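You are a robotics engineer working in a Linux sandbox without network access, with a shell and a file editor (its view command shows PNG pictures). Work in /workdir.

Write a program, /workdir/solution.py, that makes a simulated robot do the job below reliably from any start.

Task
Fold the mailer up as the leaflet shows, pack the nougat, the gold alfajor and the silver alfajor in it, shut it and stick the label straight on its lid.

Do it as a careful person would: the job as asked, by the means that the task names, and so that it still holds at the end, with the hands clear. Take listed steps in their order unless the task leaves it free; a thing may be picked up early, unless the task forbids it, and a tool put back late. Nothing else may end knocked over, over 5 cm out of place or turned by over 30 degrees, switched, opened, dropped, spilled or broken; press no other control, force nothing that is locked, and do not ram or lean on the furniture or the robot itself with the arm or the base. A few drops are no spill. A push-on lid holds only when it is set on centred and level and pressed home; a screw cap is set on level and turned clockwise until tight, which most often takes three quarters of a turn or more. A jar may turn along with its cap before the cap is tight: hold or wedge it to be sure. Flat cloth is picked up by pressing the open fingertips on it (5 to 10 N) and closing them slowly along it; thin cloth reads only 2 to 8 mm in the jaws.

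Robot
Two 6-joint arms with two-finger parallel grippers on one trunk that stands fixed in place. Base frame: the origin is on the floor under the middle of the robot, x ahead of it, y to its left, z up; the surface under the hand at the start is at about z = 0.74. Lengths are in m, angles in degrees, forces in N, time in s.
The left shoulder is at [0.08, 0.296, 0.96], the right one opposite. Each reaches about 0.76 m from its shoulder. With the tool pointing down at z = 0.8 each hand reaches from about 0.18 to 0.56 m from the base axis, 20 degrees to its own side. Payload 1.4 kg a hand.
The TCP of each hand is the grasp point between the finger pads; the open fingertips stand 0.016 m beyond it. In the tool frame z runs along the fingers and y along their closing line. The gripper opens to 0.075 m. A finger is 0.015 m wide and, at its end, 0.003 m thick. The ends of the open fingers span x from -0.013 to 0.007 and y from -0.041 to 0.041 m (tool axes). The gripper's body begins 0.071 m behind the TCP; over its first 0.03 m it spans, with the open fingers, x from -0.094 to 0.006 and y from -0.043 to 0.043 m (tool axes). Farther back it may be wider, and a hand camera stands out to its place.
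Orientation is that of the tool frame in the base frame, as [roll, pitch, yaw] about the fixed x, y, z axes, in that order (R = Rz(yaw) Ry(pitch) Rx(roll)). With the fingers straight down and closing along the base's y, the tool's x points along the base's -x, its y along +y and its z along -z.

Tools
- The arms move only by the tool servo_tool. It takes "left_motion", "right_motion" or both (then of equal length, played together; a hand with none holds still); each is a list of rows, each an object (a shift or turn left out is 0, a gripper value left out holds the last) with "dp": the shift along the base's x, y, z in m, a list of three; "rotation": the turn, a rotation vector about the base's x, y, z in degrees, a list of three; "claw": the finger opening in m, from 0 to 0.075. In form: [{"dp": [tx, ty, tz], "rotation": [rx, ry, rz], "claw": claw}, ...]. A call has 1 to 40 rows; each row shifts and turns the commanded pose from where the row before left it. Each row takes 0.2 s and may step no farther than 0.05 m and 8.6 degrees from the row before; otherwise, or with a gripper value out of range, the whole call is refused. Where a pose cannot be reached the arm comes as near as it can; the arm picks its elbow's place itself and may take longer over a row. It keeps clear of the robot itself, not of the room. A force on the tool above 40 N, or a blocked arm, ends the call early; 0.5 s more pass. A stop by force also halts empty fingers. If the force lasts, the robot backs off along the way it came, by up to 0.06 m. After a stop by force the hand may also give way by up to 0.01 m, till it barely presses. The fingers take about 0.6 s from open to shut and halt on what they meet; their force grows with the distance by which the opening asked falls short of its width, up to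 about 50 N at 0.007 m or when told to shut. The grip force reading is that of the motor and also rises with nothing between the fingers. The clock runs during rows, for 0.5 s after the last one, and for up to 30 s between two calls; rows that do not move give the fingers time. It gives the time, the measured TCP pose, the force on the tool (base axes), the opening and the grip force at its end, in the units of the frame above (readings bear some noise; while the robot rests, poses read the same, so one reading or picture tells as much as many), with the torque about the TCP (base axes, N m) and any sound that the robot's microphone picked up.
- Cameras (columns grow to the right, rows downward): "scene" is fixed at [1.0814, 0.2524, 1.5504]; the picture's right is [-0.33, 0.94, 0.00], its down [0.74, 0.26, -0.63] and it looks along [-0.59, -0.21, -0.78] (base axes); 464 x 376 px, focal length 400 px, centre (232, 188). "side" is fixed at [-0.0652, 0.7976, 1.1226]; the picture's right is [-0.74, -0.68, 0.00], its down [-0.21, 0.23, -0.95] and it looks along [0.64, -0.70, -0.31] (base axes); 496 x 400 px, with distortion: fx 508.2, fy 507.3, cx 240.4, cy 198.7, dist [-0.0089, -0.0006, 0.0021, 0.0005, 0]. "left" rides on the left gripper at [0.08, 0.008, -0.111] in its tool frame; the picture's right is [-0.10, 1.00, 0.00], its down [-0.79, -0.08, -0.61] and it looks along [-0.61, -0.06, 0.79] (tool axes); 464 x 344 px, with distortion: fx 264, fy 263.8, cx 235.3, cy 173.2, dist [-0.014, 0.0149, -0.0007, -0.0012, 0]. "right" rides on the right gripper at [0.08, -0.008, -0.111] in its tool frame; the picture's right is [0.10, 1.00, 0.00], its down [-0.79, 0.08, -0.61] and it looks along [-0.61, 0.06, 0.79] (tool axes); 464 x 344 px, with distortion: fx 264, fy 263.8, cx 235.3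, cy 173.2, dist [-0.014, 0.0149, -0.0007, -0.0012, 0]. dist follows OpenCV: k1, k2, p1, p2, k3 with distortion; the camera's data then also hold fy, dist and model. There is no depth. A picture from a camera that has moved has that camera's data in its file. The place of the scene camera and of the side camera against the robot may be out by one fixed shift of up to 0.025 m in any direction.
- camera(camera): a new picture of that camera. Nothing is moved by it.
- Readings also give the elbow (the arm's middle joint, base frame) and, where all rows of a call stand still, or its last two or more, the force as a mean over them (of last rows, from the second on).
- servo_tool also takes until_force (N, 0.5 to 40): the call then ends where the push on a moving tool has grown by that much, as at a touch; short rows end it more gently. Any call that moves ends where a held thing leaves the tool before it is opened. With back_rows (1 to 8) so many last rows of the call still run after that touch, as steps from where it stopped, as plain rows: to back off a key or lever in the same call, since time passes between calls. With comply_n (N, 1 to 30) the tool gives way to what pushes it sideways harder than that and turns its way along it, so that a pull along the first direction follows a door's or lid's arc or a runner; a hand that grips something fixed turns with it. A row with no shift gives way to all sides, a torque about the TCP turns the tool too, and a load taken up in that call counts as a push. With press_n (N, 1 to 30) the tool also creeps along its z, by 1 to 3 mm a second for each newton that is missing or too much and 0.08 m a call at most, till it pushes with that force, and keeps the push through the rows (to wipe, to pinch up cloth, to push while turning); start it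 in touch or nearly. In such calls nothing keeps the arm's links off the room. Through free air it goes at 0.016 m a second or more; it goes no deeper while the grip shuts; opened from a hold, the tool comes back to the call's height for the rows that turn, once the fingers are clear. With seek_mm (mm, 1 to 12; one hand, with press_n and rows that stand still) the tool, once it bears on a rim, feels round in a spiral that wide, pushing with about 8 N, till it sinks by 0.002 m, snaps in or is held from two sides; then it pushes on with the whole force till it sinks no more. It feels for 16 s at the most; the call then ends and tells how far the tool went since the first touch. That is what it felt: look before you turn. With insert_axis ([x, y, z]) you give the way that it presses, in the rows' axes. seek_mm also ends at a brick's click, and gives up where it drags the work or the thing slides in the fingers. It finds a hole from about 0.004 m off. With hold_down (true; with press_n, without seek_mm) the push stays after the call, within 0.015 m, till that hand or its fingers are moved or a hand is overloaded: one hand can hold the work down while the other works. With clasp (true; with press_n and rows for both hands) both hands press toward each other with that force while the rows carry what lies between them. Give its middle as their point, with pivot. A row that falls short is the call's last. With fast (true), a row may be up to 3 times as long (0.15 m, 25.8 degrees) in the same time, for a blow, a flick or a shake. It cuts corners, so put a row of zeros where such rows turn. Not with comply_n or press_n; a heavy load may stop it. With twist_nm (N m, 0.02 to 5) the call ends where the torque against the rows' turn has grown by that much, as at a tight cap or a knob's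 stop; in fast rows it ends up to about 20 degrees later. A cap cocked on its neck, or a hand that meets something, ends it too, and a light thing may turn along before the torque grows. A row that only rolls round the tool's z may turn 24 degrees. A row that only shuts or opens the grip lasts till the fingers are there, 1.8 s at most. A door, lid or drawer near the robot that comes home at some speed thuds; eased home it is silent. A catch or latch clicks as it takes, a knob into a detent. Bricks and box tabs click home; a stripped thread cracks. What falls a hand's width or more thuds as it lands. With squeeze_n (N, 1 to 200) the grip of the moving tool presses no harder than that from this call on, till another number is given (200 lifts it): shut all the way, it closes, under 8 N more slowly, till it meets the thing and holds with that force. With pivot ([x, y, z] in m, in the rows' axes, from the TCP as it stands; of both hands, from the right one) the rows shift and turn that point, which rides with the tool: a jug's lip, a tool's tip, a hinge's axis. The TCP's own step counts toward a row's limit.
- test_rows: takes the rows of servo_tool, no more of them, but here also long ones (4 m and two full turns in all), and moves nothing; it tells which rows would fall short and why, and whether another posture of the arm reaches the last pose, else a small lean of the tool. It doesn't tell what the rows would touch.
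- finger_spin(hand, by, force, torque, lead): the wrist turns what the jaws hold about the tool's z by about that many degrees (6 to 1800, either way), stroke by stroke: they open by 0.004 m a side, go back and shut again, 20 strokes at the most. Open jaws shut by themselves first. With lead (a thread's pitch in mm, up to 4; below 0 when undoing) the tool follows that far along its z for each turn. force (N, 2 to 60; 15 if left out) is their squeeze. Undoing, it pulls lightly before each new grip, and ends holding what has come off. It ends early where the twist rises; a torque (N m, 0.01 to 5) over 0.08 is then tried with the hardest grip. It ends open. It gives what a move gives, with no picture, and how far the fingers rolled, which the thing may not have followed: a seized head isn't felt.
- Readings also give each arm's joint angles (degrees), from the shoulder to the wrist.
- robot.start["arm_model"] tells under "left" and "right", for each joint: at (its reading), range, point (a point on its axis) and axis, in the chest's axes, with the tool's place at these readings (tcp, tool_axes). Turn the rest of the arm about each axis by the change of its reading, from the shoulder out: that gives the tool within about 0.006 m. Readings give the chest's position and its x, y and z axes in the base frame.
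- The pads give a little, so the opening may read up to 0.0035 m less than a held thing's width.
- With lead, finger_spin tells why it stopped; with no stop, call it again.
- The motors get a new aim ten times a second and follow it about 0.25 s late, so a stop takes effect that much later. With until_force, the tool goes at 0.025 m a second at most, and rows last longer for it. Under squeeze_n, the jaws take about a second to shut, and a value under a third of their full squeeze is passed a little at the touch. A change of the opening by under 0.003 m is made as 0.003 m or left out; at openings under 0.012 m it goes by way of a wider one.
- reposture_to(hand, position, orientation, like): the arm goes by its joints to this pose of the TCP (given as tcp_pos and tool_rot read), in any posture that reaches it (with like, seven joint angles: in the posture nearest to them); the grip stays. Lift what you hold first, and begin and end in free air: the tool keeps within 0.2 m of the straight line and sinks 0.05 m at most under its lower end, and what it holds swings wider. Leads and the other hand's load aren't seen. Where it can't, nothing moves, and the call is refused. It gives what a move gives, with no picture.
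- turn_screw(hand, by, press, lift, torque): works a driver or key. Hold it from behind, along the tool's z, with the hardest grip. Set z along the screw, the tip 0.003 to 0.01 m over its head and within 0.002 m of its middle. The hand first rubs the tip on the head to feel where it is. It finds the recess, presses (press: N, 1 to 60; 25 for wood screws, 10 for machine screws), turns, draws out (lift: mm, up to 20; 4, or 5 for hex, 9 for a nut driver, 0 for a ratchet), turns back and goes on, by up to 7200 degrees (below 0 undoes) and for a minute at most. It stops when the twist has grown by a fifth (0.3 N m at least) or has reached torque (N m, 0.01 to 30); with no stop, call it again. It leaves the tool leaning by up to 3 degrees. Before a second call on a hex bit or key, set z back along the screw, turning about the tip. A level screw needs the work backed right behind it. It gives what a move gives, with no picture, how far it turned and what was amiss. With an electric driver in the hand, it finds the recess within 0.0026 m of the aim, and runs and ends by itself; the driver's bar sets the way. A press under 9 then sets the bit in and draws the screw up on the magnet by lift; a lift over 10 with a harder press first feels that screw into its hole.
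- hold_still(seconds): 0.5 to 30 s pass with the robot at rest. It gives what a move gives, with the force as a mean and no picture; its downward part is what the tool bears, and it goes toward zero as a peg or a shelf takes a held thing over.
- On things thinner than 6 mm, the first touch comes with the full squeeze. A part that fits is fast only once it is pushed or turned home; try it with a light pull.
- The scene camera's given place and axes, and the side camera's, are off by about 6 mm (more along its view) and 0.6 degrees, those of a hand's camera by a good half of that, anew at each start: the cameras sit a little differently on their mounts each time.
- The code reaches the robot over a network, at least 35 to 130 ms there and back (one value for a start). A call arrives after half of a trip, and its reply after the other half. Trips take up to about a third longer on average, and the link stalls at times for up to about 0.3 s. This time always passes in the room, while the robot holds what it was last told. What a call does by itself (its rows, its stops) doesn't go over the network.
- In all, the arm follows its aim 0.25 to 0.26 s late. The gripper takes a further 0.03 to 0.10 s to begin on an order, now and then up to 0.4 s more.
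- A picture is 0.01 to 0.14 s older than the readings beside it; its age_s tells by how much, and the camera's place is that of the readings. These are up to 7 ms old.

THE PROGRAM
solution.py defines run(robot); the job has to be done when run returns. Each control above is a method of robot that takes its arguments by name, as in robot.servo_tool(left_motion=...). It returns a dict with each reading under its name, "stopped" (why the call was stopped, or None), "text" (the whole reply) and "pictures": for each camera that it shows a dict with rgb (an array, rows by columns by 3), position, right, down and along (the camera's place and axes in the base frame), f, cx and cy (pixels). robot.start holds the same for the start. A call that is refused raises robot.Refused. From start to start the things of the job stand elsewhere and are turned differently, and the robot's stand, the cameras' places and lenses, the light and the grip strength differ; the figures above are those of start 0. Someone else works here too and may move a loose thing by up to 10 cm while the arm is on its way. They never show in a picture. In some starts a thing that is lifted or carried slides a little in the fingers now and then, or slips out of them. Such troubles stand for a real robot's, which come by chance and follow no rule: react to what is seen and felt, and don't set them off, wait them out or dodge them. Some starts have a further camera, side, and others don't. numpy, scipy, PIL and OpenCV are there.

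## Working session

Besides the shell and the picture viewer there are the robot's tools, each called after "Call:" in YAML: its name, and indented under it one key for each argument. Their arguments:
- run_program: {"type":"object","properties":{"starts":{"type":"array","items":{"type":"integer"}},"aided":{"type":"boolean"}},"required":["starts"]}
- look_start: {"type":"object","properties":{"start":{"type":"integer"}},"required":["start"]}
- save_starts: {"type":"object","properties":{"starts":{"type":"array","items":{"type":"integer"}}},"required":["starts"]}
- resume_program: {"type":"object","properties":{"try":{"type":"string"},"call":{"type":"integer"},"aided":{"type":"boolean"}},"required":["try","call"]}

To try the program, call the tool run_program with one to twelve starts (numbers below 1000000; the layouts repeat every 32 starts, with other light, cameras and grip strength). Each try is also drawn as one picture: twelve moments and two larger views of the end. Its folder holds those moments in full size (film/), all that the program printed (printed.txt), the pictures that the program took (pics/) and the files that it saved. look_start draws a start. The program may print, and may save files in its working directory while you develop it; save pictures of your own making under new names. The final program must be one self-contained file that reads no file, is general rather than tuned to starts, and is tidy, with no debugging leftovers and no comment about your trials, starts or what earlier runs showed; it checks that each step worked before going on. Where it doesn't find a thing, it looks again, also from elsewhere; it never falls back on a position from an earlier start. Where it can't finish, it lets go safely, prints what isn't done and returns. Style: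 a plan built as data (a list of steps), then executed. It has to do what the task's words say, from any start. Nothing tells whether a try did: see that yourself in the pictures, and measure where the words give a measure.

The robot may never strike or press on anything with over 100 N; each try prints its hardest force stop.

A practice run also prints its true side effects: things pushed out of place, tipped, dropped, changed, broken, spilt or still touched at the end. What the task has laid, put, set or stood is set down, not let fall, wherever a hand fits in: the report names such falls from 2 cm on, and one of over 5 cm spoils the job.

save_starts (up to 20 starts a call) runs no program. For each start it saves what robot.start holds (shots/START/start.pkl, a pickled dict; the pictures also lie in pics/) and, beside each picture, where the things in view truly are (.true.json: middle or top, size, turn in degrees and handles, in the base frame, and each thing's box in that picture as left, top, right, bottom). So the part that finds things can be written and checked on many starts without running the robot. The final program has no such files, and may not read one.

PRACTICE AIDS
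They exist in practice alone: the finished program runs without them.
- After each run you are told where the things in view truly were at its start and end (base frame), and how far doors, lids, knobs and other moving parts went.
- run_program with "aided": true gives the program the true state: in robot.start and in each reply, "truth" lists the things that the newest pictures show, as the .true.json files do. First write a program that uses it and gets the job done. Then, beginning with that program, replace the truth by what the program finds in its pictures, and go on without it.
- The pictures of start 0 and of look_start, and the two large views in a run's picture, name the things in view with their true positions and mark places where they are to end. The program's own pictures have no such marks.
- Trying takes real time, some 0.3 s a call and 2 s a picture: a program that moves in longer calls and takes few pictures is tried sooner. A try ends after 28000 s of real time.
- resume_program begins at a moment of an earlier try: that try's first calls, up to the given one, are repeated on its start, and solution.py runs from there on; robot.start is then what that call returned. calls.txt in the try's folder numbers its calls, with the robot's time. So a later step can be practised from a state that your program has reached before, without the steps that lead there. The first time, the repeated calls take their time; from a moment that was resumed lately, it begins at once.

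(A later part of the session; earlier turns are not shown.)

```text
truly, at the start (base frame, m): mailer middle [0.387, 0.09, 0.741], turned -106.0 degrees; nougat middle [0.548, 0.267, 0.748], turned -135.0 degrees; mailer inside top [0.39, 0.089, 0.743], turned -106.0 degrees; gold alfajor middle [0.31, -0.314, 0.749], turned 173.0 degrees; silver alfajor middle [0.337, -0.473, 0.749], turned -91.0 degrees; label middle [0.468, -0.305, 0.815], turned -110.0 degrees; label feeder middle [0.506, -0.318, 0.777], turned -110.0 degrees; mailer right inner wall middle [0.332, -0.102, 0.741], turned to 0.0 degrees (shut 90.0, open 0.0); mailer left inner wall middle [0.441, 0.282, 0.741], turned to 0.0 degrees (shut 90.0, open 0.0); mailer left front ear middle [0.329, 0.214, 0.741], turned to -0.0 degrees (shut 90.0, open 0.0); mailer right wall top middle [0.343, -0.064, 0.741], turned to 0.0 degrees (shut 90.0, open 0.0); mailer left wall top middle [0.43, 0.244, 0.741], turned to 0.0 degrees (shut 90.0, open 0.0); mailer right outer wall middle [0.354, -0.026, 0.741], turned to -0.0 degrees (shut 90.0, open 0.0); mailer left outer wall middle [0.419, 0.205, 0.741], turned to -0.0 degrees (shut 90.0, open 0.0); mailer right back ear middle [0.444, -0.034, 0.741], turned to 0.0 degrees (shut 90.0, open 0.0); mailer right lid wing middle [0.532, -0.054, 0.741], turned to 0.0 degrees (shut 90.0, open 0.0)
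truly, at the end (base frame, m): mailer middle [0.411, 0.008, 0.741], turned -91.0 degrees; nougat middle [0.416, -0.034, 0.751], turned 173.0 degrees; mailer inside top [0.415, 0.008, 0.743], turned -91.0 degrees; gold alfajor middle [0.42, 0.028, 0.752], turned 102.0 degrees; silver alfajor middle [0.409, 0.025, 0.77], turned -5.0 degrees; label middle [0.417, -0.005, 0.814], turned -89.0 degrees; label feeder middle [0.506, -0.318, 0.777], turned -109.0 degrees; mailer left wall top middle [0.412, 0.088, 0.814], turned to 90.4 degrees (shut 90.0, open 0.0); mailer right wall top middle [0.409, -0.072, 0.815], turned to 87.6 degrees (shut 90.0, open 0.0); mailer left front ear middle [0.381, 0.089, 0.777], turned to 89.5 degrees (shut 90.0, open 0.0); mailer left outer wall middle [0.412, 0.092, 0.778], turned to 89.6 degrees (shut 90.0, open 0.0); mailer right front ear middle [0.379, -0.072, 0.777], turned to 89.5 degrees (shut 90.0, open 0.0); mailer left inner wall middle [0.412, 0.084, 0.779], turned to 89.0 degrees (shut 90.0, open 0.0); mailer left lid wing middle [0.414, 0.08, 0.785], turned to 89.2 degrees (shut 90.0, open 0.0); mailer right outer wall middle [0.409, -0.075, 0.778], turned to 89.6 degrees (shut 90.0, open 0.0); mailer right inner wall middle [0.409, -0.068, 0.779], turned to 91.8 degrees (shut 90.0, open 0.0)
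truly, parts that move: mailer right inner wall turns from 90 (shut) to 0 (open) degrees: 0 at the start, -0.3 to 121.9 on the way, 91.8 at the end; mailer left inner wall turns from 90 (shut) to 0 (open) degrees: 0 at the start, -0.1 to 110.7 on the way, 89 at the end; mailer left front ear turns from 90 (shut) to 0 (open) degrees: -0 at the start, -6.4 to 140.1 on the way, 89.5 at the end; mailer right wall top turns from 90 (shut) to 0 (open) degrees: 0 at the start, -0.5 to 91.5 on the way, 87.6 at the end; mailer left wall top turns from 90 (shut) to 0 (open) degrees: 0 at the start, -0.1 to 98.4 on the way, 90.4 at the end; mailer right outer wall turns from 90 (shut) to 0 (open) degrees: -0 at the start, -0.5 to 90.4 on the way, 89.6 at the end; mailer left outer wall turns from 90 (shut) to 0 (open) degrees: -0 at the start, -0 to 90.3 on the way, 89.6 at the end; mailer right back ear turns from 90 (shut) to 0 (open) degrees: 0 at the start, 0 to 141.9 on the way, 89.5 at the end

start 1042: the program ran to its end; ended at 1270 s after 688 calls; force stops 1, the hardest at 40 N; side effects: none; picture: runs/086_start1042/film.png
truly, at the start (base frame, m): mailer middle [0.421, 0.19, 0.741], turned -93.0 degrees; nougat middle [0.745, 0.296, 0.748], turned -168.0 degrees; mailer inside top [0.425, 0.19, 0.743], turned -93.0 degrees; gold alfajor middle [0.305, -0.105, 0.749], turned 149.0 degrees; silver alfajor middle [0.434, -0.137, 0.749], turned 68.0 degrees; label middle [0.53, -0.087, 0.815], turned -100.0 degrees; soda charger middle [0.45, -0.605, 0.78], turned -90.0 degrees; steel spout middle [0.341, -0.625, 0.764], turned -90.0 degrees; white filler sleeve middle [0.45, -0.66, 0.779], turned -90.0 degrees; mailer front wall middle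 [0.331, 0.195, 0.741], turned to -0.0 degrees (shut 90.0, open 0.0); dip tube middle [0.45, -0.715, 0.839], turned -90.0 degrees; mailer left front ear middle [0.337, 0.299, 0.741], turned to -0.0 degrees (shut 90.0, open 0.0); drying block middle [0.405, -0.66, 0.76], turned -90.0 degrees; red trigger middle [0.375, -0.695, 0.769], turned -90.0 degrees; mailer left outer wall middle [0.427, 0.31, 0.741], turned to -0.0 degrees (shut 90.0, open 0.0); mailer right front ear middle [0.326, 0.091, 0.741], turned to -0.0 degrees (shut 90.0, open 0.0)
truly, at the end (base frame, m): mailer middle [0.424, 0.014, 0.741], turned -93.0 degrees; nougat middle [0.424, -0.022, 0.751], turned 170.0 degrees; mailer inside top [0.428, 0.014, 0.743], turned -93.0 degrees; gold alfajor middle [0.431, 0.037, 0.752], turned 56.0 degrees; silver alfajor middle [0.427, 0.038, 0.77], turned 14.0 degrees; label middle [0.426, -0.001, 0.814], turned -93.0 degrees; mailer left wall top middle [0.428, 0.094, 0.815], turned to 90.1 degrees (shut 90.0, open 0.0); steel spout middle [0.341, -0.625, 0.764], turned -90.0 degrees; mailer right wall top middle [0.42, -0.066, 0.815], turned to 89.3 degrees (shut 90.0, open 0.0); mailer left front ear middle [0.397, 0.096, 0.777], turned to 89.5 degrees (shut 90.0, open 0.0); soda charger middle [0.45, -0.605, 0.78], turned -90.0 degrees; mailer right front ear middle [0.389, -0.064, 0.777], turned to 89.5 degrees (shut 90.0, open 0.0); mailer left outer wall middle [0.428, 0.098, 0.778], turned to 89.6 degrees (shut 90.0, open 0.0); mailer right outer wall middle [0.42, -0.069, 0.778], turned to 89.6 degrees (shut 90.0, open 0.0); mailer left inner wall middle [0.428, 0.091, 0.779], turned to 89.4 degrees (shut 90.0, open 0.0); mailer left lid wing middle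 [0.43, 0.086, 0.785], turned to 89.2 degrees (shut 90.0, open 0.0)
truly, parts that move: mailer front wall turns from 90 (shut) to 0 (open) degrees: -0 at the start, -0 to 137.6 on the way, 89.3 at the end; mailer left front ear turns from 90 (shut) to 0 (open) degrees: -0 at the start, -3.7 to 140.7 on the way, 89.5 at the end; mailer left outer wall turns from 90 (shut) to 0 (open) degrees: -0 at the start, -0.3 to 90.2 on the way, 89.6 at the end; mailer right front ear turns from 90 (shut) to 0 (open) degrees: -0 at the start, -3.7 to 140.6 on the way, 89.5 at the end; mailer left wall top turns from 90 (shut) to 0 (open) degrees: 0 at the start, 0 to 98 on the way, 90.1 at the end; mailer left inner wall turns from 90 (shut) to 0 (open) degrees: 0 at the start, -0.1 to 111.1 on the way, 89.4 at the end; mailer right outer wall turns from 90 (shut) to 0 (open) degrees: -0 at the start, -1.9 to 90.3 on the way, 89.6 at the end; mailer back wall turns from 90 (shut) to 0 (open) degrees: -0 at the start, -0.4 to 91 on the way, 91 at the end

start 1043: the program ran to its end; ended at 1378 s after 756 calls; force stops 3, the hardest at 43 N; side effects: none; picture: runs/086_start1043/film.png
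truly, at the start (base frame, m): mailer middle [0.289, 0.106, 0.741], turned -79.0 degrees; nougat middle [0.718, 0.239, 0.748], turned 51.0 degrees; mailer inside top [0.293, 0.107, 0.743], turned -79.0 degrees; gold alfajor middle [0.238, -0.167, 0.749], turned 155.0 degrees; silver alfajor middle [0.351, -0.365, 0.749], turned 113.0 degrees; label middle [0.414, -0.235, 0.815], turned -89.0 degrees; mailer back wall middle [0.378, 0.124, 0.741], turned to -0.0 degrees (shut 90.0, open 0.0); mailer right back ear middle [0.396, 0.021, 0.741], turned to 0.0 degrees (shut 90.0, open 0.0); mailer right outer wall middle [0.312, -0.012, 0.741], turned to -0.0 degrees (shut 90.0, open 0.0); mailer front wall middle [0.2, 0.088, 0.741], turned to -0.0 degrees (shut 90.0, open 0.0); mailer left back ear middle [0.356, 0.225, 0.741], turned to 0.0 degrees (shut 90.0, open 0.0); mailer right wall top middle [0.32, -0.051, 0.741], turned to 0.0 degrees (shut 90.0, open 0.0); mailer left outer wall middle [0.266, 0.224, 0.741], turned to -0.0 degrees (shut 90.0, open 0.0); mailer right front ear middle [0.222, -0.013, 0.741], turned to -0.0 degrees (shut 90.0, open 0.0); mailer lid middle [0.465, 0.141, 0.741], turned to -0.0 degrees (shut 90.0, open 0.0); mailer right lid wing middle [0.484, 0.044, 0.741], turned to 0.0 degrees (shut 90.0, open 0.0)
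truly, at the end (base frame, m): mailer middle [0.422, 0.0, 0.741], turned -91.0 degrees; nougat middle [0.421, -0.038, 0.751], turned 0.0 degrees; mailer inside top [0.426, 0.0, 0.743], turned -91.0 degrees; gold alfajor middle [0.431, 0.023, 0.752], turned 43.0 degrees; silver alfajor middle [0.426, 0.022, 0.77], turned 157.0 degrees; label middle [0.421, -0.014, 0.814], turned -93.0 degrees; label feeder middle [0.455, -0.235, 0.777], turned -89.0 degrees; mailer left wall top middle [0.423, 0.081, 0.815], turned to 89.5 degrees (shut 90.0, open 0.0); mailer left front ear middle [0.393, 0.081, 0.777], turned to 89.5 degrees (shut 90.0, open 0.0); soda charger middle [0.35, -0.655, 0.78], turned -90.0 degrees; mailer right wall top middle [0.421, -0.08, 0.815], turned to 88.7 degrees (shut 90.0, open 0.0); mailer left outer wall middle [0.423, 0.084, 0.778], turned to 89.6 degrees (shut 90.0, open 0.0); mailer right front ear middle [0.39, -0.079, 0.777], turned to 89.5 degrees (shut 90.0, open 0.0); mailer left inner wall middle [0.423, 0.077, 0.779], turned to 90.0 degrees (shut 90.0, open 0.0); mailer left lid wing middle [0.425, 0.073, 0.785], turned to 89.2 degrees (shut 90.0, open 0.0); steel spout middle [0.241, -0.675, 0.764], turned -90.0 degrees
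truly, parts that move: mailer back wall turns from 90 (shut) to 0 (open) degrees: -0 at the start, -1.3 to 91 on the way, 91 at the end; mailer right back ear turns from 90 (shut) to 0 (open) degrees: 0 at the start, 0 to 141.4 on the way, 89.5 at the end; mailer right outer wall turns from 90 (shut) to 0 (open) degrees: -0 at the start, -2.2 to 90.3 on the way, 89.6 at the end; mailer front wall turns from 90 (shut) to 0 (open) degrees: -0 at the start, -0 to 138.9 on the way, 89.3 at the end; mailer left back ear turns from 90 (shut) to 0 (open) degrees: 0 at the start, 0 to 142.1 on the way, 89.5 at the end; mailer right wall top turns from 90 (shut) to 0 (open) degrees: 0 at the start, -0.2 to 91 on the way, 88.7 at the end; mailer left outer wall turns from 90 (shut) to 0 (open) degrees: -0 at the start, -1.4 to 90.3 on the way, 89.6 at the end; mailer right front ear turns from 90 (shut) to 0 (open) degrees: -0 at the start, -5.6 to 140.8 on the way, 89.5 at the end

start 1052: the program ran to its end; ended at 1290 s after 693 calls; force stops 0; side effects: none; picture: runs/086_start1052/film.png
truly, at the start (base frame, m): mailer middle [0.431, 0.168, 0.741], turned -85.0 degrees; nougat middle [0.769, 0.27, 0.748], turned -37.0 degrees; mailer inside top [0.435, 0.168, 0.743], turned -85.0 degrees; gold alfajor middle [0.335, -0.093, 0.749], turned -82.0 degrees; silver alfajor middle [0.504, -0.117, 0.749], turned 147.0 degrees; label middle [0.414, -0.252, 0.815], turned -100.0 degrees; mailer left front ear middle [0.333, 0.264, 0.741], turned to -0.0 degrees (shut 90.0, open 0.0); mailer front wall middle [0.341, 0.16, 0.741], turned to -0.0 degrees (shut 90.0, open 0.0); mailer left outer wall middle [0.42, 0.288, 0.741], turned to -0.0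 degrees (shut 90.0, open 0.0); mailer left wall top middle [0.416, 0.327, 0.741], turned to 0.0 degrees (shut 90.0, open 0.0); steel spout middle [0.291, -0.625, 0.764], turned -90.0 degrees; soda charger middle [0.4, -0.605, 0.78], turned -90.0 degrees; mailer left inner wall middle [0.413, 0.366, 0.741], turned to 0.0 degrees (shut 90.0, open 0.0); mailer right front ear middle [0.352, 0.056, 0.741], turned to -0.0 degrees (shut 90.0, open 0.0); mailer left back ear middle [0.51, 0.28, 0.741], turned to 0.0 degrees (shut 90.0, open 0.0); mailer back wall middle [0.521, 0.176, 0.741], turned to -0.0 degrees (shut 90.0, open 0.0)
truly, at the end (base frame, m): mailer middle [0.428, 0.003, 0.741], turned -93.0 degrees; nougat middle [0.426, -0.038, 0.751], turned -8.0 degrees; mailer inside top [0.432, 0.003, 0.743], turned -93.0 degrees; gold alfajor middle [0.434, 0.023, 0.752], turned -136.0 degrees; silver alfajor middle [0.435, 0.023, 0.77], turned 37.0 degrees; label middle [0.429, -0.015, 0.814], turned -92.0 degrees; label feeder middle [0.453, -0.258, 0.777], turned -100.0 degrees; soda charger middle [0.4, -0.605, 0.78], turned -90.0 degrees; steel spout middle [0.291, -0.625, 0.764], turned -90.0 degrees; mailer left wall top middle [0.432, 0.083, 0.815], turned to 88.7 degrees (shut 90.0, open 0.0); mailer left front ear middle [0.401, 0.085, 0.777], turned to 89.5 degrees (shut 90.0, open 0.0); mailer right wall top middle [0.425, -0.077, 0.815], turned to 87.2 degrees (shut 90.0, open 0.0); mailer left outer wall middle [0.432, 0.087, 0.778], turned to 89.6 degrees (shut 90.0, open 0.0); mailer right front ear middle [0.394, -0.075, 0.777], turned to 89.5 degrees (shut 90.0, open 0.0); mailer left inner wall middle [0.431, 0.08, 0.779], turned to 90.7 degrees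 (shut 90.0, open 0.0); mailer left lid wing middle [0.433, 0.075, 0.785], turned to 89.2 degrees (shut 90.0, open 0.0)
truly, parts that move: mailer left front ear turns from 90 (shut) to 0 (open) degrees: -0 at the start, -2.7 to 140.2 on the way, 89.5 at the end; mailer front wall turns from 90 (shut) to 0 (open) degrees: -0 at the start, -0 to 136.8 on the way, 89.3 at the end; mailer left outer wall turns from 90 (shut) to 0 (open) degrees: -0 at the start, -0 to 90.1 on the way, 89.6 at the end; mailer left wall top turns from 90 (shut) to 0 (open) degrees: 0 at the start, -0.1 to 98.2 on the way, 88.7 at the end; mailer left inner wall turns from 90 (shut) to 0 (open) degrees: 0 at the start, 0 to 111 on the way, 90.7 at the end; mailer right front ear turns from 90 (shut) to 0 (open) degrees: -0 at the start, -2.7 to 141.2 on the way, 89.5 at the end; mailer left back ear turns from 90 (shut) to 0 (open) degrees: 0 at the start, 0 to 141.7 on the way, 89.5 at the end; mailer back wall turns from 90 (shut) to 0 (open) degrees: -0 at the start, -1.2 to 91 on the way, 91 at the end

start 1059: the program ran to its end; ended at 1375 s after 682 calls; force stops 0; side effects: none; picture: runs/086_start1059/film.png
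truly, at the start (base frame, m): mailer middle [0.443, 0.083, 0.741], turned -103.0 degrees; nougat middle [0.612, 0.225, 0.748], turned 1.0 degrees; mailer inside top [0.447, 0.083, 0.743], turned -103.0 degrees; gold alfajor middle [0.45, -0.239, 0.749], turned -171.0 degrees; silver alfajor middle [0.558, -0.463, 0.749], turned 23.0 degrees; label middle [0.574, -0.336, 0.815], turned -83.0 degrees; steel spout middle [0.391, -0.725, 0.764], turned -90.0 degrees; soda charger middle [0.5, -0.705, 0.78], turned -90.0 degrees; red trigger middle [0.425, -0.795, 0.769], turned -90.0 degrees; white filler sleeve middle [0.5, -0.76, 0.779], turned -90.0 degrees; drying block middle [0.455, -0.76, 0.76], turned -90.0 degrees; dip tube middle [0.5, -0.815, 0.839], turned -90.0 degrees; mailer left front ear middle [0.38, 0.205, 0.741], turned to -0.0 degrees (shut 90.0, open 0.0); mailer left inner wall middle [0.489, 0.277, 0.741], turned to 0.0 degrees (shut 90.0, open 0.0); mailer left wall top middle [0.48, 0.239, 0.741], turned to 0.0 degrees (shut 90.0, open 0.0); mailer left outer wall middle [0.471, 0.2, 0.741], turned to -0.0 degrees (shut 90.0, open 0.0)
truly, at the end (base frame, m): mailer middle [0.437, -0.004, 0.741], turned -94.0 degrees; silver alfajor middle [0.439, 0.018, 0.77], turned -10.0 degrees; label middle [0.436, -0.022, 0.814], turned -96.0 degrees; mailer left wall top middle [0.443, 0.076, 0.815], turned to 89.8 degrees (shut 90.0, open 0.0); mailer right wall top middle [0.431, -0.084, 0.814], turned to 91.5 degrees (shut 90.0, open 0.0); mailer right front ear middle [0.401, -0.081, 0.777], turned to 89.5 degrees (shut 90.0, open 0.0); mailer left outer wall middle [0.443, 0.079, 0.778], turned to 89.6 degrees (shut 90.0, open 0.0); mailer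 left inner wall middle [0.443, 0.072, 0.779], turned to 89.6 degrees (shut 90.0, open 0.0); mailer left lid wing middle [0.444, 0.068, 0.785], turned to 89.2 degrees (shut 90.0, open 0.0); mailer right outer wall middle [0.431, -0.087, 0.778], turned to 89.6 degrees (shut 90.0, open 0.0); mailer right inner wall middle [0.431, -0.08, 0.778], turned to 87.9 degrees (shut 90.0, open 0.0); mailer right lid wing middle [0.434, -0.076, 0.785], turned to 89.2 degrees (shut 90.0, open 0.0); label feeder middle [0.614, -0.332, 0.777], turned -83.0 degrees; mailer front wall middle [0.383, 0.0, 0.778], turned to 89.3 degrees (shut 90.0, open 0.0); mailer tuck flap middle [0.386, 0.0, 0.777], turned to 88.1 degrees (shut 90.0, open 0.0); mailer lid middle [0.437, -0.004, 0.812], turned to 91.5 degrees (shut 90.0, open 0.0)
truly, parts that move: mailer left front ear turns from 90 (shut) to 0 (open) degrees: -0 at the start, -3.3 to 140.5 on the way, 89.5 at the end; mailer left inner wall turns from 90 (shut) to 0 (open) degrees: 0 at the start, -0.1 to 110.9 on the way, 89.6 at the end; mailer left wall top turns from 90 (shut) to 0 (open) degrees: 0 at the start, 0 to 99.1 on the way, 89.8 at the end; mailer left outer wall turns from 90 (shut) to 0 (open) degrees: -0 at the start, -0.4 to 90.2 on the way, 89.6 at the end; mailer right inner wall turns from 90 (shut) to 0 (open) degrees: 0 at the start, 0 to 118.2 on the way, 87.9 at the end; mailer right wall top turns from 90 (shut) to 0 (open) degrees: 0 at the start, -0.5 to 94 on the way, 91.5 at the end; mailer front wall turns from 90 (shut) to 0 (open) degrees: -0 at the start, -0 to 137.3 on the way, 89.3 at the end; mailer right outer wall turns from 90 (shut) to 0 (open) degrees: -0 at the start, -1.3 to 90.3 on the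 way, 89.6 at the end

start 1062: the program ran to its end; ended at 1285 s after 668 calls; force stops 0; side effects: none; picture: runs/086_start1062/film.png
truly, at the start (base frame, m): mailer middle [0.369, 0.189, 0.741], turned -77.0 degrees; nougat middle [0.741, 0.278, 0.748], turned 73.0 degrees; mailer inside top [0.373, 0.19, 0.743], turned -77.0 degrees; gold alfajor middle [0.33, -0.078, 0.749], turned 54.0 degrees; silver alfajor middle [0.432, -0.351, 0.749], turned -15.0 degrees; label middle [0.428, -0.19, 0.815], turned -73.0 degrees; mailer front wall middle [0.281, 0.169, 0.741], turned to -0.0 degrees (shut 90.0, open 0.0); mailer back wall middle [0.457, 0.21, 0.741], turned to -0.0 degrees (shut 90.0, open 0.0); mailer right outer wall middle [0.396, 0.072, 0.741], turned to -0.0 degrees (shut 90.0, open 0.0); mailer left outer wall middle [0.342, 0.306, 0.741], turned to -0.0 degrees (shut 90.0, open 0.0); mailer right front ear middle [0.306, 0.068, 0.741], turned to -0.0 degrees (shut 90.0, open 0.0); mailer left front ear middle [0.259, 0.271, 0.741], turned to -0.0 degrees (shut 90.0, open 0.0); mailer right back ear middle [0.479, 0.108, 0.741], turned to 0.0 degrees (shut 90.0, open 0.0); mailer left back ear middle [0.432, 0.311, 0.741], turned to 0.0 degrees (shut 90.0, open 0.0); mailer right wall top middle [0.405, 0.034, 0.741], turned to 0.0 degrees (shut 90.0, open 0.0); mailer left wall top middle [0.333, 0.345, 0.741], turned to 0.0 degrees (shut 90.0, open 0.0)
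truly, at the end (base frame, m): mailer middle [0.426, 0.014, 0.741], turned -92.0 degrees; nougat middle [0.428, -0.023, 0.751], turned -2.0 degrees; mailer inside top [0.43, 0.014, 0.743], turned -92.0 degrees; gold alfajor middle [0.43, 0.034, 0.752], turned -9.0 degrees; silver alfajor middle [0.43, 0.033, 0.77], turned 22.0 degrees; label middle [0.426, -0.005, 0.814], turned -92.0 degrees; label feeder middle [0.467, -0.178, 0.777], turned -73.0 degrees; soda charger middle [0.4, -0.605, 0.78], turned -90.0 degrees; steel spout middle [0.291, -0.625, 0.764], turned -90.0 degrees; mailer left wall top middle [0.43, 0.094, 0.815], turned to 89.8 degrees (shut 90.0, open 0.0); mailer left front ear middle [0.399, 0.095, 0.777], turned to 89.5 degrees (shut 90.0, open 0.0); mailer right wall top middle [0.423, -0.066, 0.815], turned to 87.4 degrees (shut 90.0, open 0.0); mailer left outer wall middle [0.43, 0.097, 0.778], turned to 89.6 degrees (shut 90.0, open 0.0); mailer right front ear middle [0.392, -0.065, 0.777], turned to 89.5 degrees (shut 90.0, open 0.0); mailer left inner wall middle [0.429, 0.09, 0.779], turned to 89.7 degrees (shut 90.0, open 0.0); mailer left lid wing middle [0.431, 0.086, 0.785], turned to 89.2 degrees (shut 90.0, open 0.0)
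truly, parts that move: mailer front wall turns from 90 (shut) to 0 (open) degrees: -0 at the start, -0 to 136.4 on the way, 89.3 at the end; mailer back wall turns from 90 (shut) to 0 (open) degrees: -0 at the start, -0.4 to 91 on the way, 91 at the end; mailer right outer wall turns from 90 (shut) to 0 (open) degrees: -0 at the start, -1.9 to 90.4 on the way, 89.6 at the end; mailer left outer wall turns from 90 (shut) to 0 (open) degrees: -0 at the start, -0 to 90.3 on the way, 89.6 at the end; mailer right front ear turns from 90 (shut) to 0 (open) degrees: -0 at the start, -2.3 to 141.7 on the way, 89.5 at the end; mailer left front ear turns from 90 (shut) to 0 (open) degrees: -0 at the start, -2.3 to 140 on the way, 89.5 at the end; mailer right back ear turns from 90 (shut) to 0 (open) degrees: 0 at the start, 0 to 141.6 on the way, 89.5 at the end; mailer left back ear turns from 90 (shut) to 0 (open) degrees: 0 at the start, 0 to 142 on the way, 89.5 at the end
```

View /workdir/runs/086_start1036/film.png

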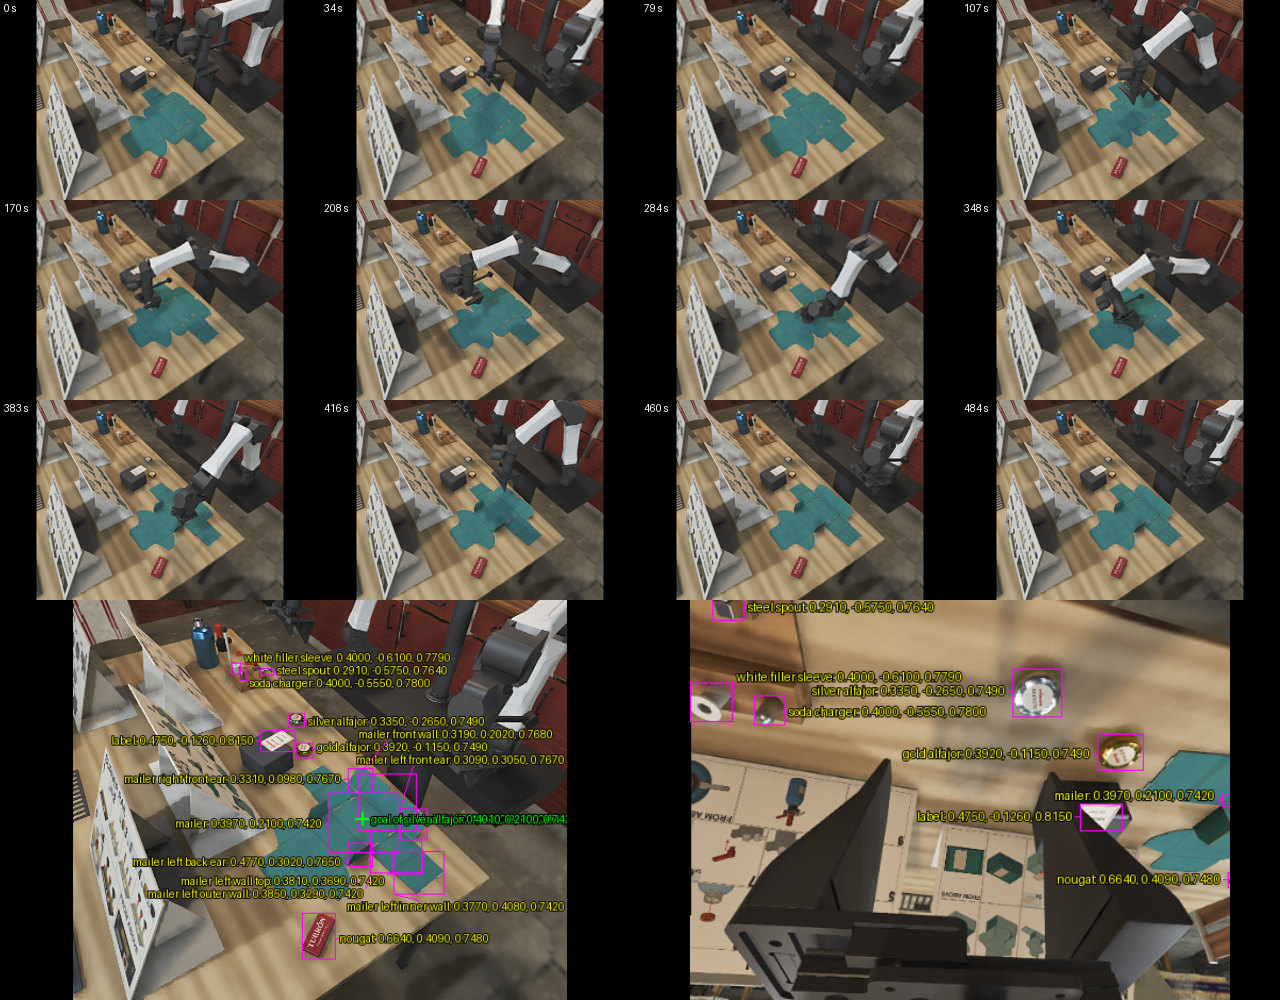

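```bash
cd /workdir; tail -75 runs/086_start1036/calls.txt | awk '{printf "%s:%s:%s  ", $1,$2,$4}'; echo; ls runs/086_start1036/pics | tail -8; cat /tmp/replay.py; ls runs/*/state_11.pkl runs/*/state_10.pkl 2>/dev/null | head -40; sed -n '/^class Carry/,/^class Roll/p' src/h_fold.py
```

```text
197:326.3:servo_tool  198:326.4:camera  199:326.5:camera  200:326.7:camera  201:328.7:servo_tool  202:329.8:servo_tool  203:330.8:servo_tool  204:332.7:servo_tool  205:338.7:servo_tool  206:343.0:servo_tool  207:347.6:hold_still  208:349.1:servo_tool  209:353.2:servo_tool  210:353.3:camera  211:353.4:camera  212:353.5:camera  213:355.1:test_rows  214:356.9:servo_tool  215:357.0:camera  216:357.2:camera  217:357.3:camera  218:359.5:servo_tool  219:361.2:servo_tool  220:362.6:servo_tool  221:367.5:servo_tool  222:375.1:hold_still  223:379.1:servo_tool  224:380.6:servo_tool  225:382.6:servo_tool  226:382.7:camera  227:382.8:camera  228:383.1:camera  229:385.3:test_rows  230:389.9:servo_tool  231:390.1:camera  232:390.3:camera  233:390.4:camera  234:392.4:servo_tool  235:393.4:servo_tool  236:395.3:servo_tool  237:401.3:servo_tool  238:405.6:servo_tool  239:410.3:hold_still  240:411.7:servo_tool  241:415.9:servo_tool  242:416.1:camera  243:416.2:camera  244:416.4:camera  245:417.3:test_rows  246:418.8:servo_tool  247:418.9:camera  248:419.0:camera  249:419.1:camera  250:421.2:servo_tool  251:422.2:servo_tool  252:424.1:servo_tool  253:430.1:servo_tool  254:434.4:servo_tool  255:439.0:hold_still  256:440.4:servo_tool  257:444.7:servo_tool  258:444.8:camera  259:444.9:camera  260:445.1:camera  261:456.5:test_rows  262:460.0:servo_tool  263:460.1:camera  264:460.2:camera  265:460.4:camera  266:471.8:camera  267:471.9:camera  268:472.1:camera  269:483.3:camera  270:483.4:camera  271:483.5:camera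  
298_right.json
298_right.png
299_scene.json
299_scene.png
300_left.json
300_left.png
301_right.json
301_right.png
exec(open('/workdir/dev.py').read()); exec(open('/workdir/exp/steps.py').read())
from PIL import Image
def picture(run,n):
    import glob
    f=glob.glob(f'/workdir/runs/{run}/pics/%03d_*.png'%n)[0]
    d=json.load(open(f[:-4]+'.json')); d['rgb']=np.array(Image.open(f).convert('RGB')); return f.split('_')[-1][:-4],d
def views_at(job,run,ns,opening=None):
    pics=[picture(run,n) for n in ns]; rig=job.rig
    for name,d in pics:
        if name in rig.hands:
            h=rig.hands[name]; reading=View(d).given@inv(h.nominal_mount)
            h.motor=h.chain.inverse(reading,h.chain.postures(reading)[0])[0]; h.lean=h.lean*0
            if opening and name in opening: h.opening=opening[name]
    return [rig.view(name,d) for name,d in pics]
def state(run,k):
    d=load_state(f'/workdir/runs/{run}/state_{k}.pkl'); job=d['obj']
    class R: n=0; truth=d['truth']; fresh=d['truth']
    job.rig.robot=R(); return job
runs/034_start14/state_10.pkl
runs/034_start14/state_11.pkl
runs/037_start14/state_10.pkl
runs/037_start14/state_11.pkl
runs/040_start14/state_10.pkl
runs/040_start14/state_11.pkl
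runs/083_start1024/state_10.pkl
runs/085_start1027/state_10.pkl
runs/085_start1027/state_11.pkl
runs/085_start1031/state_10.pkl
runs/085_start1031/state_11.pkl
runs/085_start131/state_10.pkl
runs/085_start131/state_11.pkl
runs/085_start163/state_10.pkl
runs/085_start163/state_11.pkl
runs/085_start195/state_10.pkl
runs/085_start195/state_11.pkl
runs/085_start198/state_10.pkl
runs/085_start198/state_11.pkl
runs/085_start222/state_10.pkl
runs/085_start222/state_11.pkl
runs/085_start277/state_10.pkl
runs/085_start277/state_11.pkl
runs/085_start3/state_10.pkl
runs/085_start3/state_11.pkl
runs/085_start35/state_10.pkl
runs/085_start35/state_11.pkl
runs/085_start67/state_10.pkl
runs/085_start67/state_11.pkl
runs/085_start99/state_10.pkl
runs/085_start99/state_11.pkl
class Carry(Action):
    """Pinches a raised panel and carries it round until the creases have the angles of the peak, then eases it back.
    The other hand holds the mailer, or else this one presses it down."""

    MARGIN, tries = 0.009, 3

    def __init__(self, panel, hand, spot, aims, lags, peak, enough, holds=None, keep=False):
        self.panel, self.hand, self.spot, self.aims, self.lags, self.keep = panel, hand, spot, aims, lags, keep
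        self.peak, self.holds, self.enough, self.crease, self.caught = peak, holds, enough, next(iter(peak)), False

    def done(self, job):
        return self.caught and job.mailer[self.crease] > self.enough

    def ways(self, job):
        return [(hand, flip, lag) for lag in self.lags for hand in hands_for(job, self.hand, self.panel) for flip in (1, -1)]

    def ranges(self, job, hand, flip, lag):
        return {"u": self.spot[0], "v": self.spot[1], "aim": self.aims, **(self.holds.ranges(job.other(hand)) if self.holds else {})}

    def rest(self, mailer):
        return mailer.folded({name: max(set_after(angle), mailer[name]) for name, angle in self.peak.items()})

    def script(self, job, p, hand, flip, lag):
        mailer, rest, i = job.mailer, self.rest(job.mailer), INDEX[self.panel]
        taken, peak = mailer.folded({self.panel: mailer[self.panel] + lag}), mailer.folded(self.peak)
        radius = (np.stack(np.broadcast_arrays(p["u"], p["v"], 0.0), -1) - CREASE_POINT[i]) @ outward(self.panel)
        force = NO_FORCE if self.holds else -6 * EZ
        hinge = INDEX[self.crease]
        anchor, axis = apply(mailer.poses()[hinge], CREASE_POINT[hinge]), mailer.poses()[hinge, :3, :3] @ CREASE_AXIS[hinge]

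        def grip(shape):
            tool = pinching(shape, self.panel, p["u"], p["v"], p["aim"], flip)
            foot = anchor + scaled((tool[..., :3, 3] - anchor) @ axis, axis)
            return Stop(tool, 0.0, force, (self.panel,), turned(np.swapaxes(tool[..., :3, :3], -1, -2), foot - tool[..., :3, 3]))

        near, far = radius * math.sin(math.radians(lag)), length_of(self.panel) * math.sin(math.radians(lag))
        around = grip(taken).but(scaled((near + far) / -2, taken.poses()[i, :3, 2]), claw=far - near + 2 * self.MARGIN + CARD, force=NO_FORCE)
        loose = grip(rest).but(claw=2 * self.MARGIN, force=NO_FORCE)

        def clear(stop, shape):
            """Off the panel: beyond its edge, or else back along the fingers."""
            return stop.but(scaled(length_of(self.panel) - radius + 0.02, shape.poses()[i, :3, :3] @ outward(self.panel))) if self.lags[0] else stop.back(0.045)

        start, hold = {hand: clear(around, taken)}, []
        if self.holds:
            start[job.other(hand)], hold = self.holds.script(job, p, job.other(hand))
        there = [Moment("start", mailer, start), *hold, Moment("around", mailer, {hand: around}),
                 Moment("shut", taken, {hand: grip(taken).but(force=NO_FORCE)}), Moment("fold", taken, {hand: grip(taken)}),
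                 *(Moment("fold", shape, {hand: grip(shape)}) for shape in shapes_between(taken, peak))]
        if self.keep:
            return there + [Moment("keep", peak, {hand: grip(peak).but(force=-10 * EZ)})]
        return there + [*(Moment("ease", shape, {hand: grip(shape)}) for shape in shapes_between(peak, rest, 35)),
                        Moment("ease", rest, {hand: loose.but(claw=0.0)}), Moment("leave", rest, {hand: loose}), Moment("leave", rest, {hand: clear(loose, rest)})]

    def run(self, job, script, hand, flip, lag):
        rig = job.rig
        if self.holds:
            self.holds.take(job, script, job.other(hand))
        job.play(script, "around", 0.06)
        job.play(script, "shut", 0.02)
        rig.grip(hand, 0.0)
        trace("  opening", hand.opening)  #dev
        self.caught = 0.001 < hand.opening < 0.005
        if not self.caught:
            rig.move({hand: [stop_of(script, "around", hand), script[0].stops[hand]]}, 0.08)
        elif self.keep:
            job.play(script, "fold", 0.08)
            job.play(script, "keep", 0.05)
            job.kept.append(hand)
        else:
            job.play(script, "fold", 0.08)
            rig.wait(DWELL)
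            show_move(job, "dwell", [hand])  #dev
            job.play(script, "ease", 0.1)
            rig.grip(hand, 2 * self.MARGIN)
            job.play(script, "leave", 0.08)
        if self.caught:
            job.mailer = script[-1].mailer
        if self.holds:
            self.holds.leave(job, script, job.other(hand))
        job.look({name: () if self.caught else range(0, 100, 10) for name in self.peak}, shift=0.015, turn=4, reach=32)


class Roll(Action):
```

```bash
cd /workdir; cat src/g_job.py
```

```text
# ---------------------------------------------------------------- the job's state

class Thing:
    """A loose thing that is to be packed, or the label."""

    def __init__(self, name, frame):
        self.name, self.frame, self.halves = name, frame, LOOKS[name].halves
        self.round = self.halves[0] == self.halves[1]

    def fits(self, opening):
        """Whether jaws that are this far open may be holding it."""
        return 0.0001 < opening < 0.0012 if self.name == "label" else abs(opening - 2 * self.halves[1]) < 0.007


def lying(x, y, yaw):
    """The frame of the mailer on the table."""
    return pose(np.stack(np.broadcast_arrays(x, y, TABLE + CARD / 2), -1), rot(EZ, yaw))


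class Job:
    """What is known of the mailer and the things round it, and the moves that every step needs."""

    SURE = 0.33

    def __init__(self, rig):
        self.rig, self.mailer, self.label, self.corner, self.surveyed = rig, None, None, None, None
        self.fixtures = {"trunk": TRUNK}
        self.things, self.packed, self.kept, self.rounds = {}, {}, [], []

    def other(self, hand):
        return self.rig.left if hand is self.rig.right else self.rig.right

    def solids(self, ignored=()):
        """What stands on the table or lies in the box, as boxes by name."""
        solids = {**self.fixtures, **{name: (thing.frame, thing.halves) for name, thing in self.things.items()},
                  **{name: (self.mailer.frame @ thing.frame, thing.halves) for name, thing in self.packed.items()}}
        return {name: solid for name, solid in solids.items() if name not in ignored}

    def inside(self, points):
        """How far points are from the table's near edge and its left end."""
        return np.minimum(points[..., 0] - self.corner[0], self.corner[1] - points[..., 1])

    def park(self):
        """Parks the hands that keep hold of nothing, and returns them."""
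        free = [hand for hand in self.rig.hands.values() if hand not in self.kept]
        self.travel({hand: parked(hand) for hand in free if np.linalg.norm(gap(hand.goal, parked(hand).tool)) > 0.01})
        return free

    def views(self):
        return [self.rig.view(name) for name in self.rig.fixed[:1] + list(SIDES)]

    def seek(self, name, views, near=None):
        """Takes the place of the label or a thing from these views. Tells whether they show it.
        Near a known place a thing may lie on any ground, since shade and glare change the table's colour from close by."""
        look, known = LOOKS[name], {**self.solids((name,)), **solids_of(self.mailer)}
        middle, halves = (TABLE_MIDDLE, (0.33, 0.54)) if near is None else (near, (0.13, 0.13))
        if near is not None and name != "label":
            look = look._replace(ground="any")
        views = [copy.deepcopy(view) for view in views]
        for view in views:
            view.hide_solids(solid for other, solid in known.items() if other not in ("trunk", "leaflet") and not other.startswith(name))
        score, top = spot(views, look, pose((*middle[:2], TABLE + look.top)), halves)
        show_find(self, name, score, top)  #dev
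        if near is not None and np.linalg.norm((top[:3, 3] - near)[:2]) > 0.035:
            score -= 0.1
        if score > self.SURE and name == "label":
            self.label, self.fixtures["label"] = top, (top, look.halves + 0.002)
            self.fixtures["label feeder"] = (top @ pose((0.041, 0, -look.top / 2)), vec(0.06, 0.06, look.top / 2))
        elif score > self.SURE:
            self.things[name] = Thing(name, top @ pose(-EZ * look.top / 2))
        return score > self.SURE

    def find(self, name):
        """Looks for the label or a thing where it last was, and failing that all over the table.
        If that was just done, it is the hand that covers it."""
        last, surveyed, self.surveyed = self.label if name == "label" else self.things[name].frame, self.surveyed, None
        if self.seek(name, self.views(), last[:3, 3]) or surveyed == name:
            return
        if not self.seek(name, survey(self.rig, self.park())):
            raise Unfinished(f"the {name} is not to be seen")
        self.surveyed = name

    def rest(self, thing, place):
        """The frame, in that of the mailer, in which a thing comes to lie when it is let down at a place in the box."""
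        under = [other.frame[2, 3] + other.halves[2] for other in self.packed.values()
                 if distances(vec(*place[:2, 3], other.frame[2, 3]), {other: (other.frame, other.halves)})[0] < thing.halves[1] - 0.01]
        return pose((*place[:2, 3], max(under + [CARD / 2]) + thing.halves[2]), rot(EZ, yaw_of(place)))

    def check_grip(self, hand, undisturbed=True):
        """If a hand has lost what it carried, lifts it clear, looks where the thing has got to and raises Unfinished."""
        if hand.carries and not undisturbed:
            self.rig.wait(2.0)
        if hand.carries is None or hand.carries.fits(hand.opening):
            return
        name, place, hand.carries = hand.carries.name, hand.tool() @ hand.grip, None
        self.rig.move({hand: Stop(hand.goal, 0.02).but(EZ * max(TABLE + 0.13 - hand.goal[2, 3], 0))}, 0.08, squeeze_n=200)
        if name != "label":
            self.retrieve(name, place[:2, 3])
        raise Unfinished(f"the {name} slips from the fingers")

    def retrieve(self, name, place):
        """Finds a thing that fell at a place. If that was over the box and it is not on the table, it lies in the box, at a height that is not counted on."""
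        height = LOOKS[name].halves[2]
        self.things[name] = Thing(name, pose((*place, TABLE + height)))
        margin = 0 if self.seek(name, survey(self.rig, self.park())) else 0.06
        u, v, _ = apply(inv(self.mailer.frame), self.things[name].frame[:3, 3])
        if abs(u) < HALF_DEPTH + margin and abs(v) < HALF_WIDTH + margin:
            self.packed[name] = Thing(self.things.pop(name).name, pose((u, v, -height)))

    def follow(self, motion):
        """Takes the mailer to have slid over the table with a hand."""
        frame = motion @ self.mailer.frame
        self.mailer = Mailer(lying(*frame[:2, 3], yaw_of(frame)), self.mailer.angles)

    def look(self, unsure=None, shift=0.006, turn=2.0, reach=16):
        """Brings the mailer's place and creases up to date; unsure gives creases and the angles that they may have."""
        views = self.views()

        def fitted(mailer, *doubts):
            slack = {name: 2.5 for name in NAMES[1:] if abs(mailer[name]) > 1}
            for name, angles in (unsure or {}).items():
                expected, slack[name] = mailer[name], 8
                mailer = min((mailer.folded({name: angle}) for angle in [expected, *angles]),
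                             key=lambda shape: mismatch(views, shape) + 3e-6 * abs(shape[name] - expected))
            return Fit([copy.copy(view) for view in views], mailer, *doubts[:2], slack).run(doubts[2])

        fit = fitted(self.mailer, shift, turn, reach)
        if fit.share() < 0.45:
            trace("  relocating", fit.agreement)  #dev
            fit = max(fit, fitted(relocated(views, self.mailer), 0.012, 4, 24), key=Fit.share)
        self.mailer = fit.mailer
        report(self, fit)  #dev
        return fit

    def go(self, hand, stop, caution):
        """Takes one hand to a stop through free air. Tells whether it got there."""
        rig, way = self.rig, route(hand, stop, self.other(hand), {**self.solids(), **solids_of(self.mailer)}, caution)
        there = bool(way) and rig.move({hand: way}, 0.25, free=True, probe=True, jaws=hand.carries is None)
        if there and hand.adrift:
            rig.anchor(hand)
            rig.move({hand: stop}, 0.05, jaws=False)
        self.check_grip(hand, there)
        return there

    def travel(self, stops):
        """Takes the hands to these stops through free air, one after the other."""
        waiting = list(stops)
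        for caution in (0, 1, 1, 2, 0):
            waiting = [hand for hand in waiting if not self.go(hand, stops[hand], caution)]
            if not waiting:
                return
            aside = self.other(waiting[0])
            if caution and aside not in self.kept and self.go(aside, parked(aside), 0):
                waiting += [aside] if aside in stops and aside not in waiting else []
        raise Unfinished("no free way for the hands")

    def play(self, script, phases, speed, **options):
        """Runs the moments of these phases."""
        moments = [moment for moment in script if moment.phase in phases.split()]
        if phases in STEPWISE and len(moments) > 1:  #dev
            return all([self.play([moment], phases, speed, **options) for moment in moments])  #dev
        paths = {hand: [] for moment in moments for hand in moment.stops}
        for moment in moments:
            for hand, path in paths.items():
                path.append(moment.stops.get(hand, path[-1] if path else hand.held()))
        done = self.rig.move(paths, speed, **options)
        show_move(self, phases, paths)  #dev
        return done

    def plan(self, action):
        """The best way of doing an action: its tightness, its parameters and its hands."""
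        plans = []
        for way in action.ways(self):
            plans.append((*choose(lambda p: judge(action.script(self, p, *way), self.solids(action.ignores), self.kept), action.ranges(self, *way)), way))
            if plans[-1][1] < 0.65:
                break
        show_plan(self, action, plans, *min(plans, key=lambda plan: plan[0]))  #dev
        return min(plans, key=lambda plan: plan[0])[1:]

    def approach(self, action):
        """Plans an action, takes the hands to its start and looks again, until the plan still holds. Returns its script and its way."""
        for _ in range(4):
            worst, p, way = self.plan(action)
            if worst > 1.4:
                worst, p, way = self.plan(action)
            if worst > 1.4:
                raise Unfinished("the hands cannot get at it")
            starts = action.script(self, p, *way)[0].stops
            idle = [hand for hand in self.rig.hands.values() if hand not in starts and hand not in self.kept]
            self.travel({**{hand: parked(hand) for hand in idle if np.linalg.norm(gap(hand.goal, parked(hand).tool)) > 0.01}, **starts})
            action.look(self)
            script = action.script(self, p, *way)
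            if all(np.linalg.norm(gap(hand.goal, stop.tool) * (1, 1, 1, 0.1, 0.1, 0.1)) < 0.028 for hand, stop in script[0].stops.items()):
                return script, way
        raise Unfinished("things do not stay where they were seen")


class Action:
    """A step of the plan. It is performed until it is done, in one of its ways and with parameters chosen from its ranges."""

    tries, ignores = 3, ()

    def ways(self, job):
        return [()]

    def look(self, job):
        job.look()

    def perform(self, job):
        script, way = job.approach(self)
        self.run(job, script, *way)


def execute(job, step):
    for _ in range(step.tries):
        if step.done(job):
            return
        step.perform(job)
    if not step.done(job):
        raise Unfinished(f"the step {type(step).__name__} did not work")


class Calibrate(Action):
    """Finds the flat blank and uses it as the measure for both arms and all cameras."""

    tries, glanced = 4, False

    def done(self, job):
        return bool(job.rounds) and np.linalg.norm(gap(job.rounds[-1][0], job.mailer.frame)[:3]) < 0.045

    def perform(self, job):
        rig, hands = job.rig, list(job.rig.hands.values())
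        if job.mailer is None:
            views, self.glanced = survey(rig, hands) if self.glanced else job.views(), True
            frame = find_blank(views, TABLE + CARD / 2)
            if frame is None:
                return
            job.mailer = Fit(views, Mailer(frame), 0.03, 5).run().mailer
        seen, blank = [], job.mailer
        for hand in hands:
            rig.move({job.other(hand): parked(job.other(hand))}, 0.25, free=True)
            seen.append(sightings(rig, hand, blank))
        rig.move({hand: parked(hand) for hand in hands}, 0.25, free=True)
        rounds = job.rounds[-1:] + [(blank.frame, seen[0] + seen[1])]
        found, frame, misfit = solve_offsets(rig, rounds) if min(map(len, seen)) >= 3 else (None, None, np.inf)
        if misfit > 3:
            job.mailer, job.rounds = None, []
            return
        for hand, (offset, change) in found.items():
            hand.offset, hand.mount, hand.calibrated = offset, hand.mount @ change, True
        job.mailer, job.rounds, rig.fixed_pose = Mailer(lying(*frame[:2, 3], yaw_of(frame))), rounds, {}
        view = rig.view(rig.fixed[0])
        fit = Fit([view], job.mailer).run()
        trace(view.name, fit.agreement)  #dev
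        rig.fixed_pose[view.name] = (view.pose, fit.covariance[-6:, -6:] * 0.3 + np.diag([0.0002] * 6) ** 2)
        tie_truth(job)  #dev


class Survey(Action):
    """Finds the label on its feeder, the things to pack, the leaflet and the table's edges."""

    def done(self, job):
        return job.label is not None and len(job.things) == 3

    def perform(self, job):
        views = survey(job.rig, job.park())
        for name in LOOKS:
            job.seek(name, views)
        for view in views:
            view.hide_solids(solid for name, solid in job.fixtures.items() if name == "label feeder")
        job.corner, leaflet = find_bounds(views)
        trace("bounds", job.corner, leaflet)  #dev
        job.fixtures["leaflet"] = (pose((*leaflet, TABLE), rot(EY, 27)) @ pose((0.05, -0.21, 0.15)), vec(0.05, 0.21, 0.15))
```

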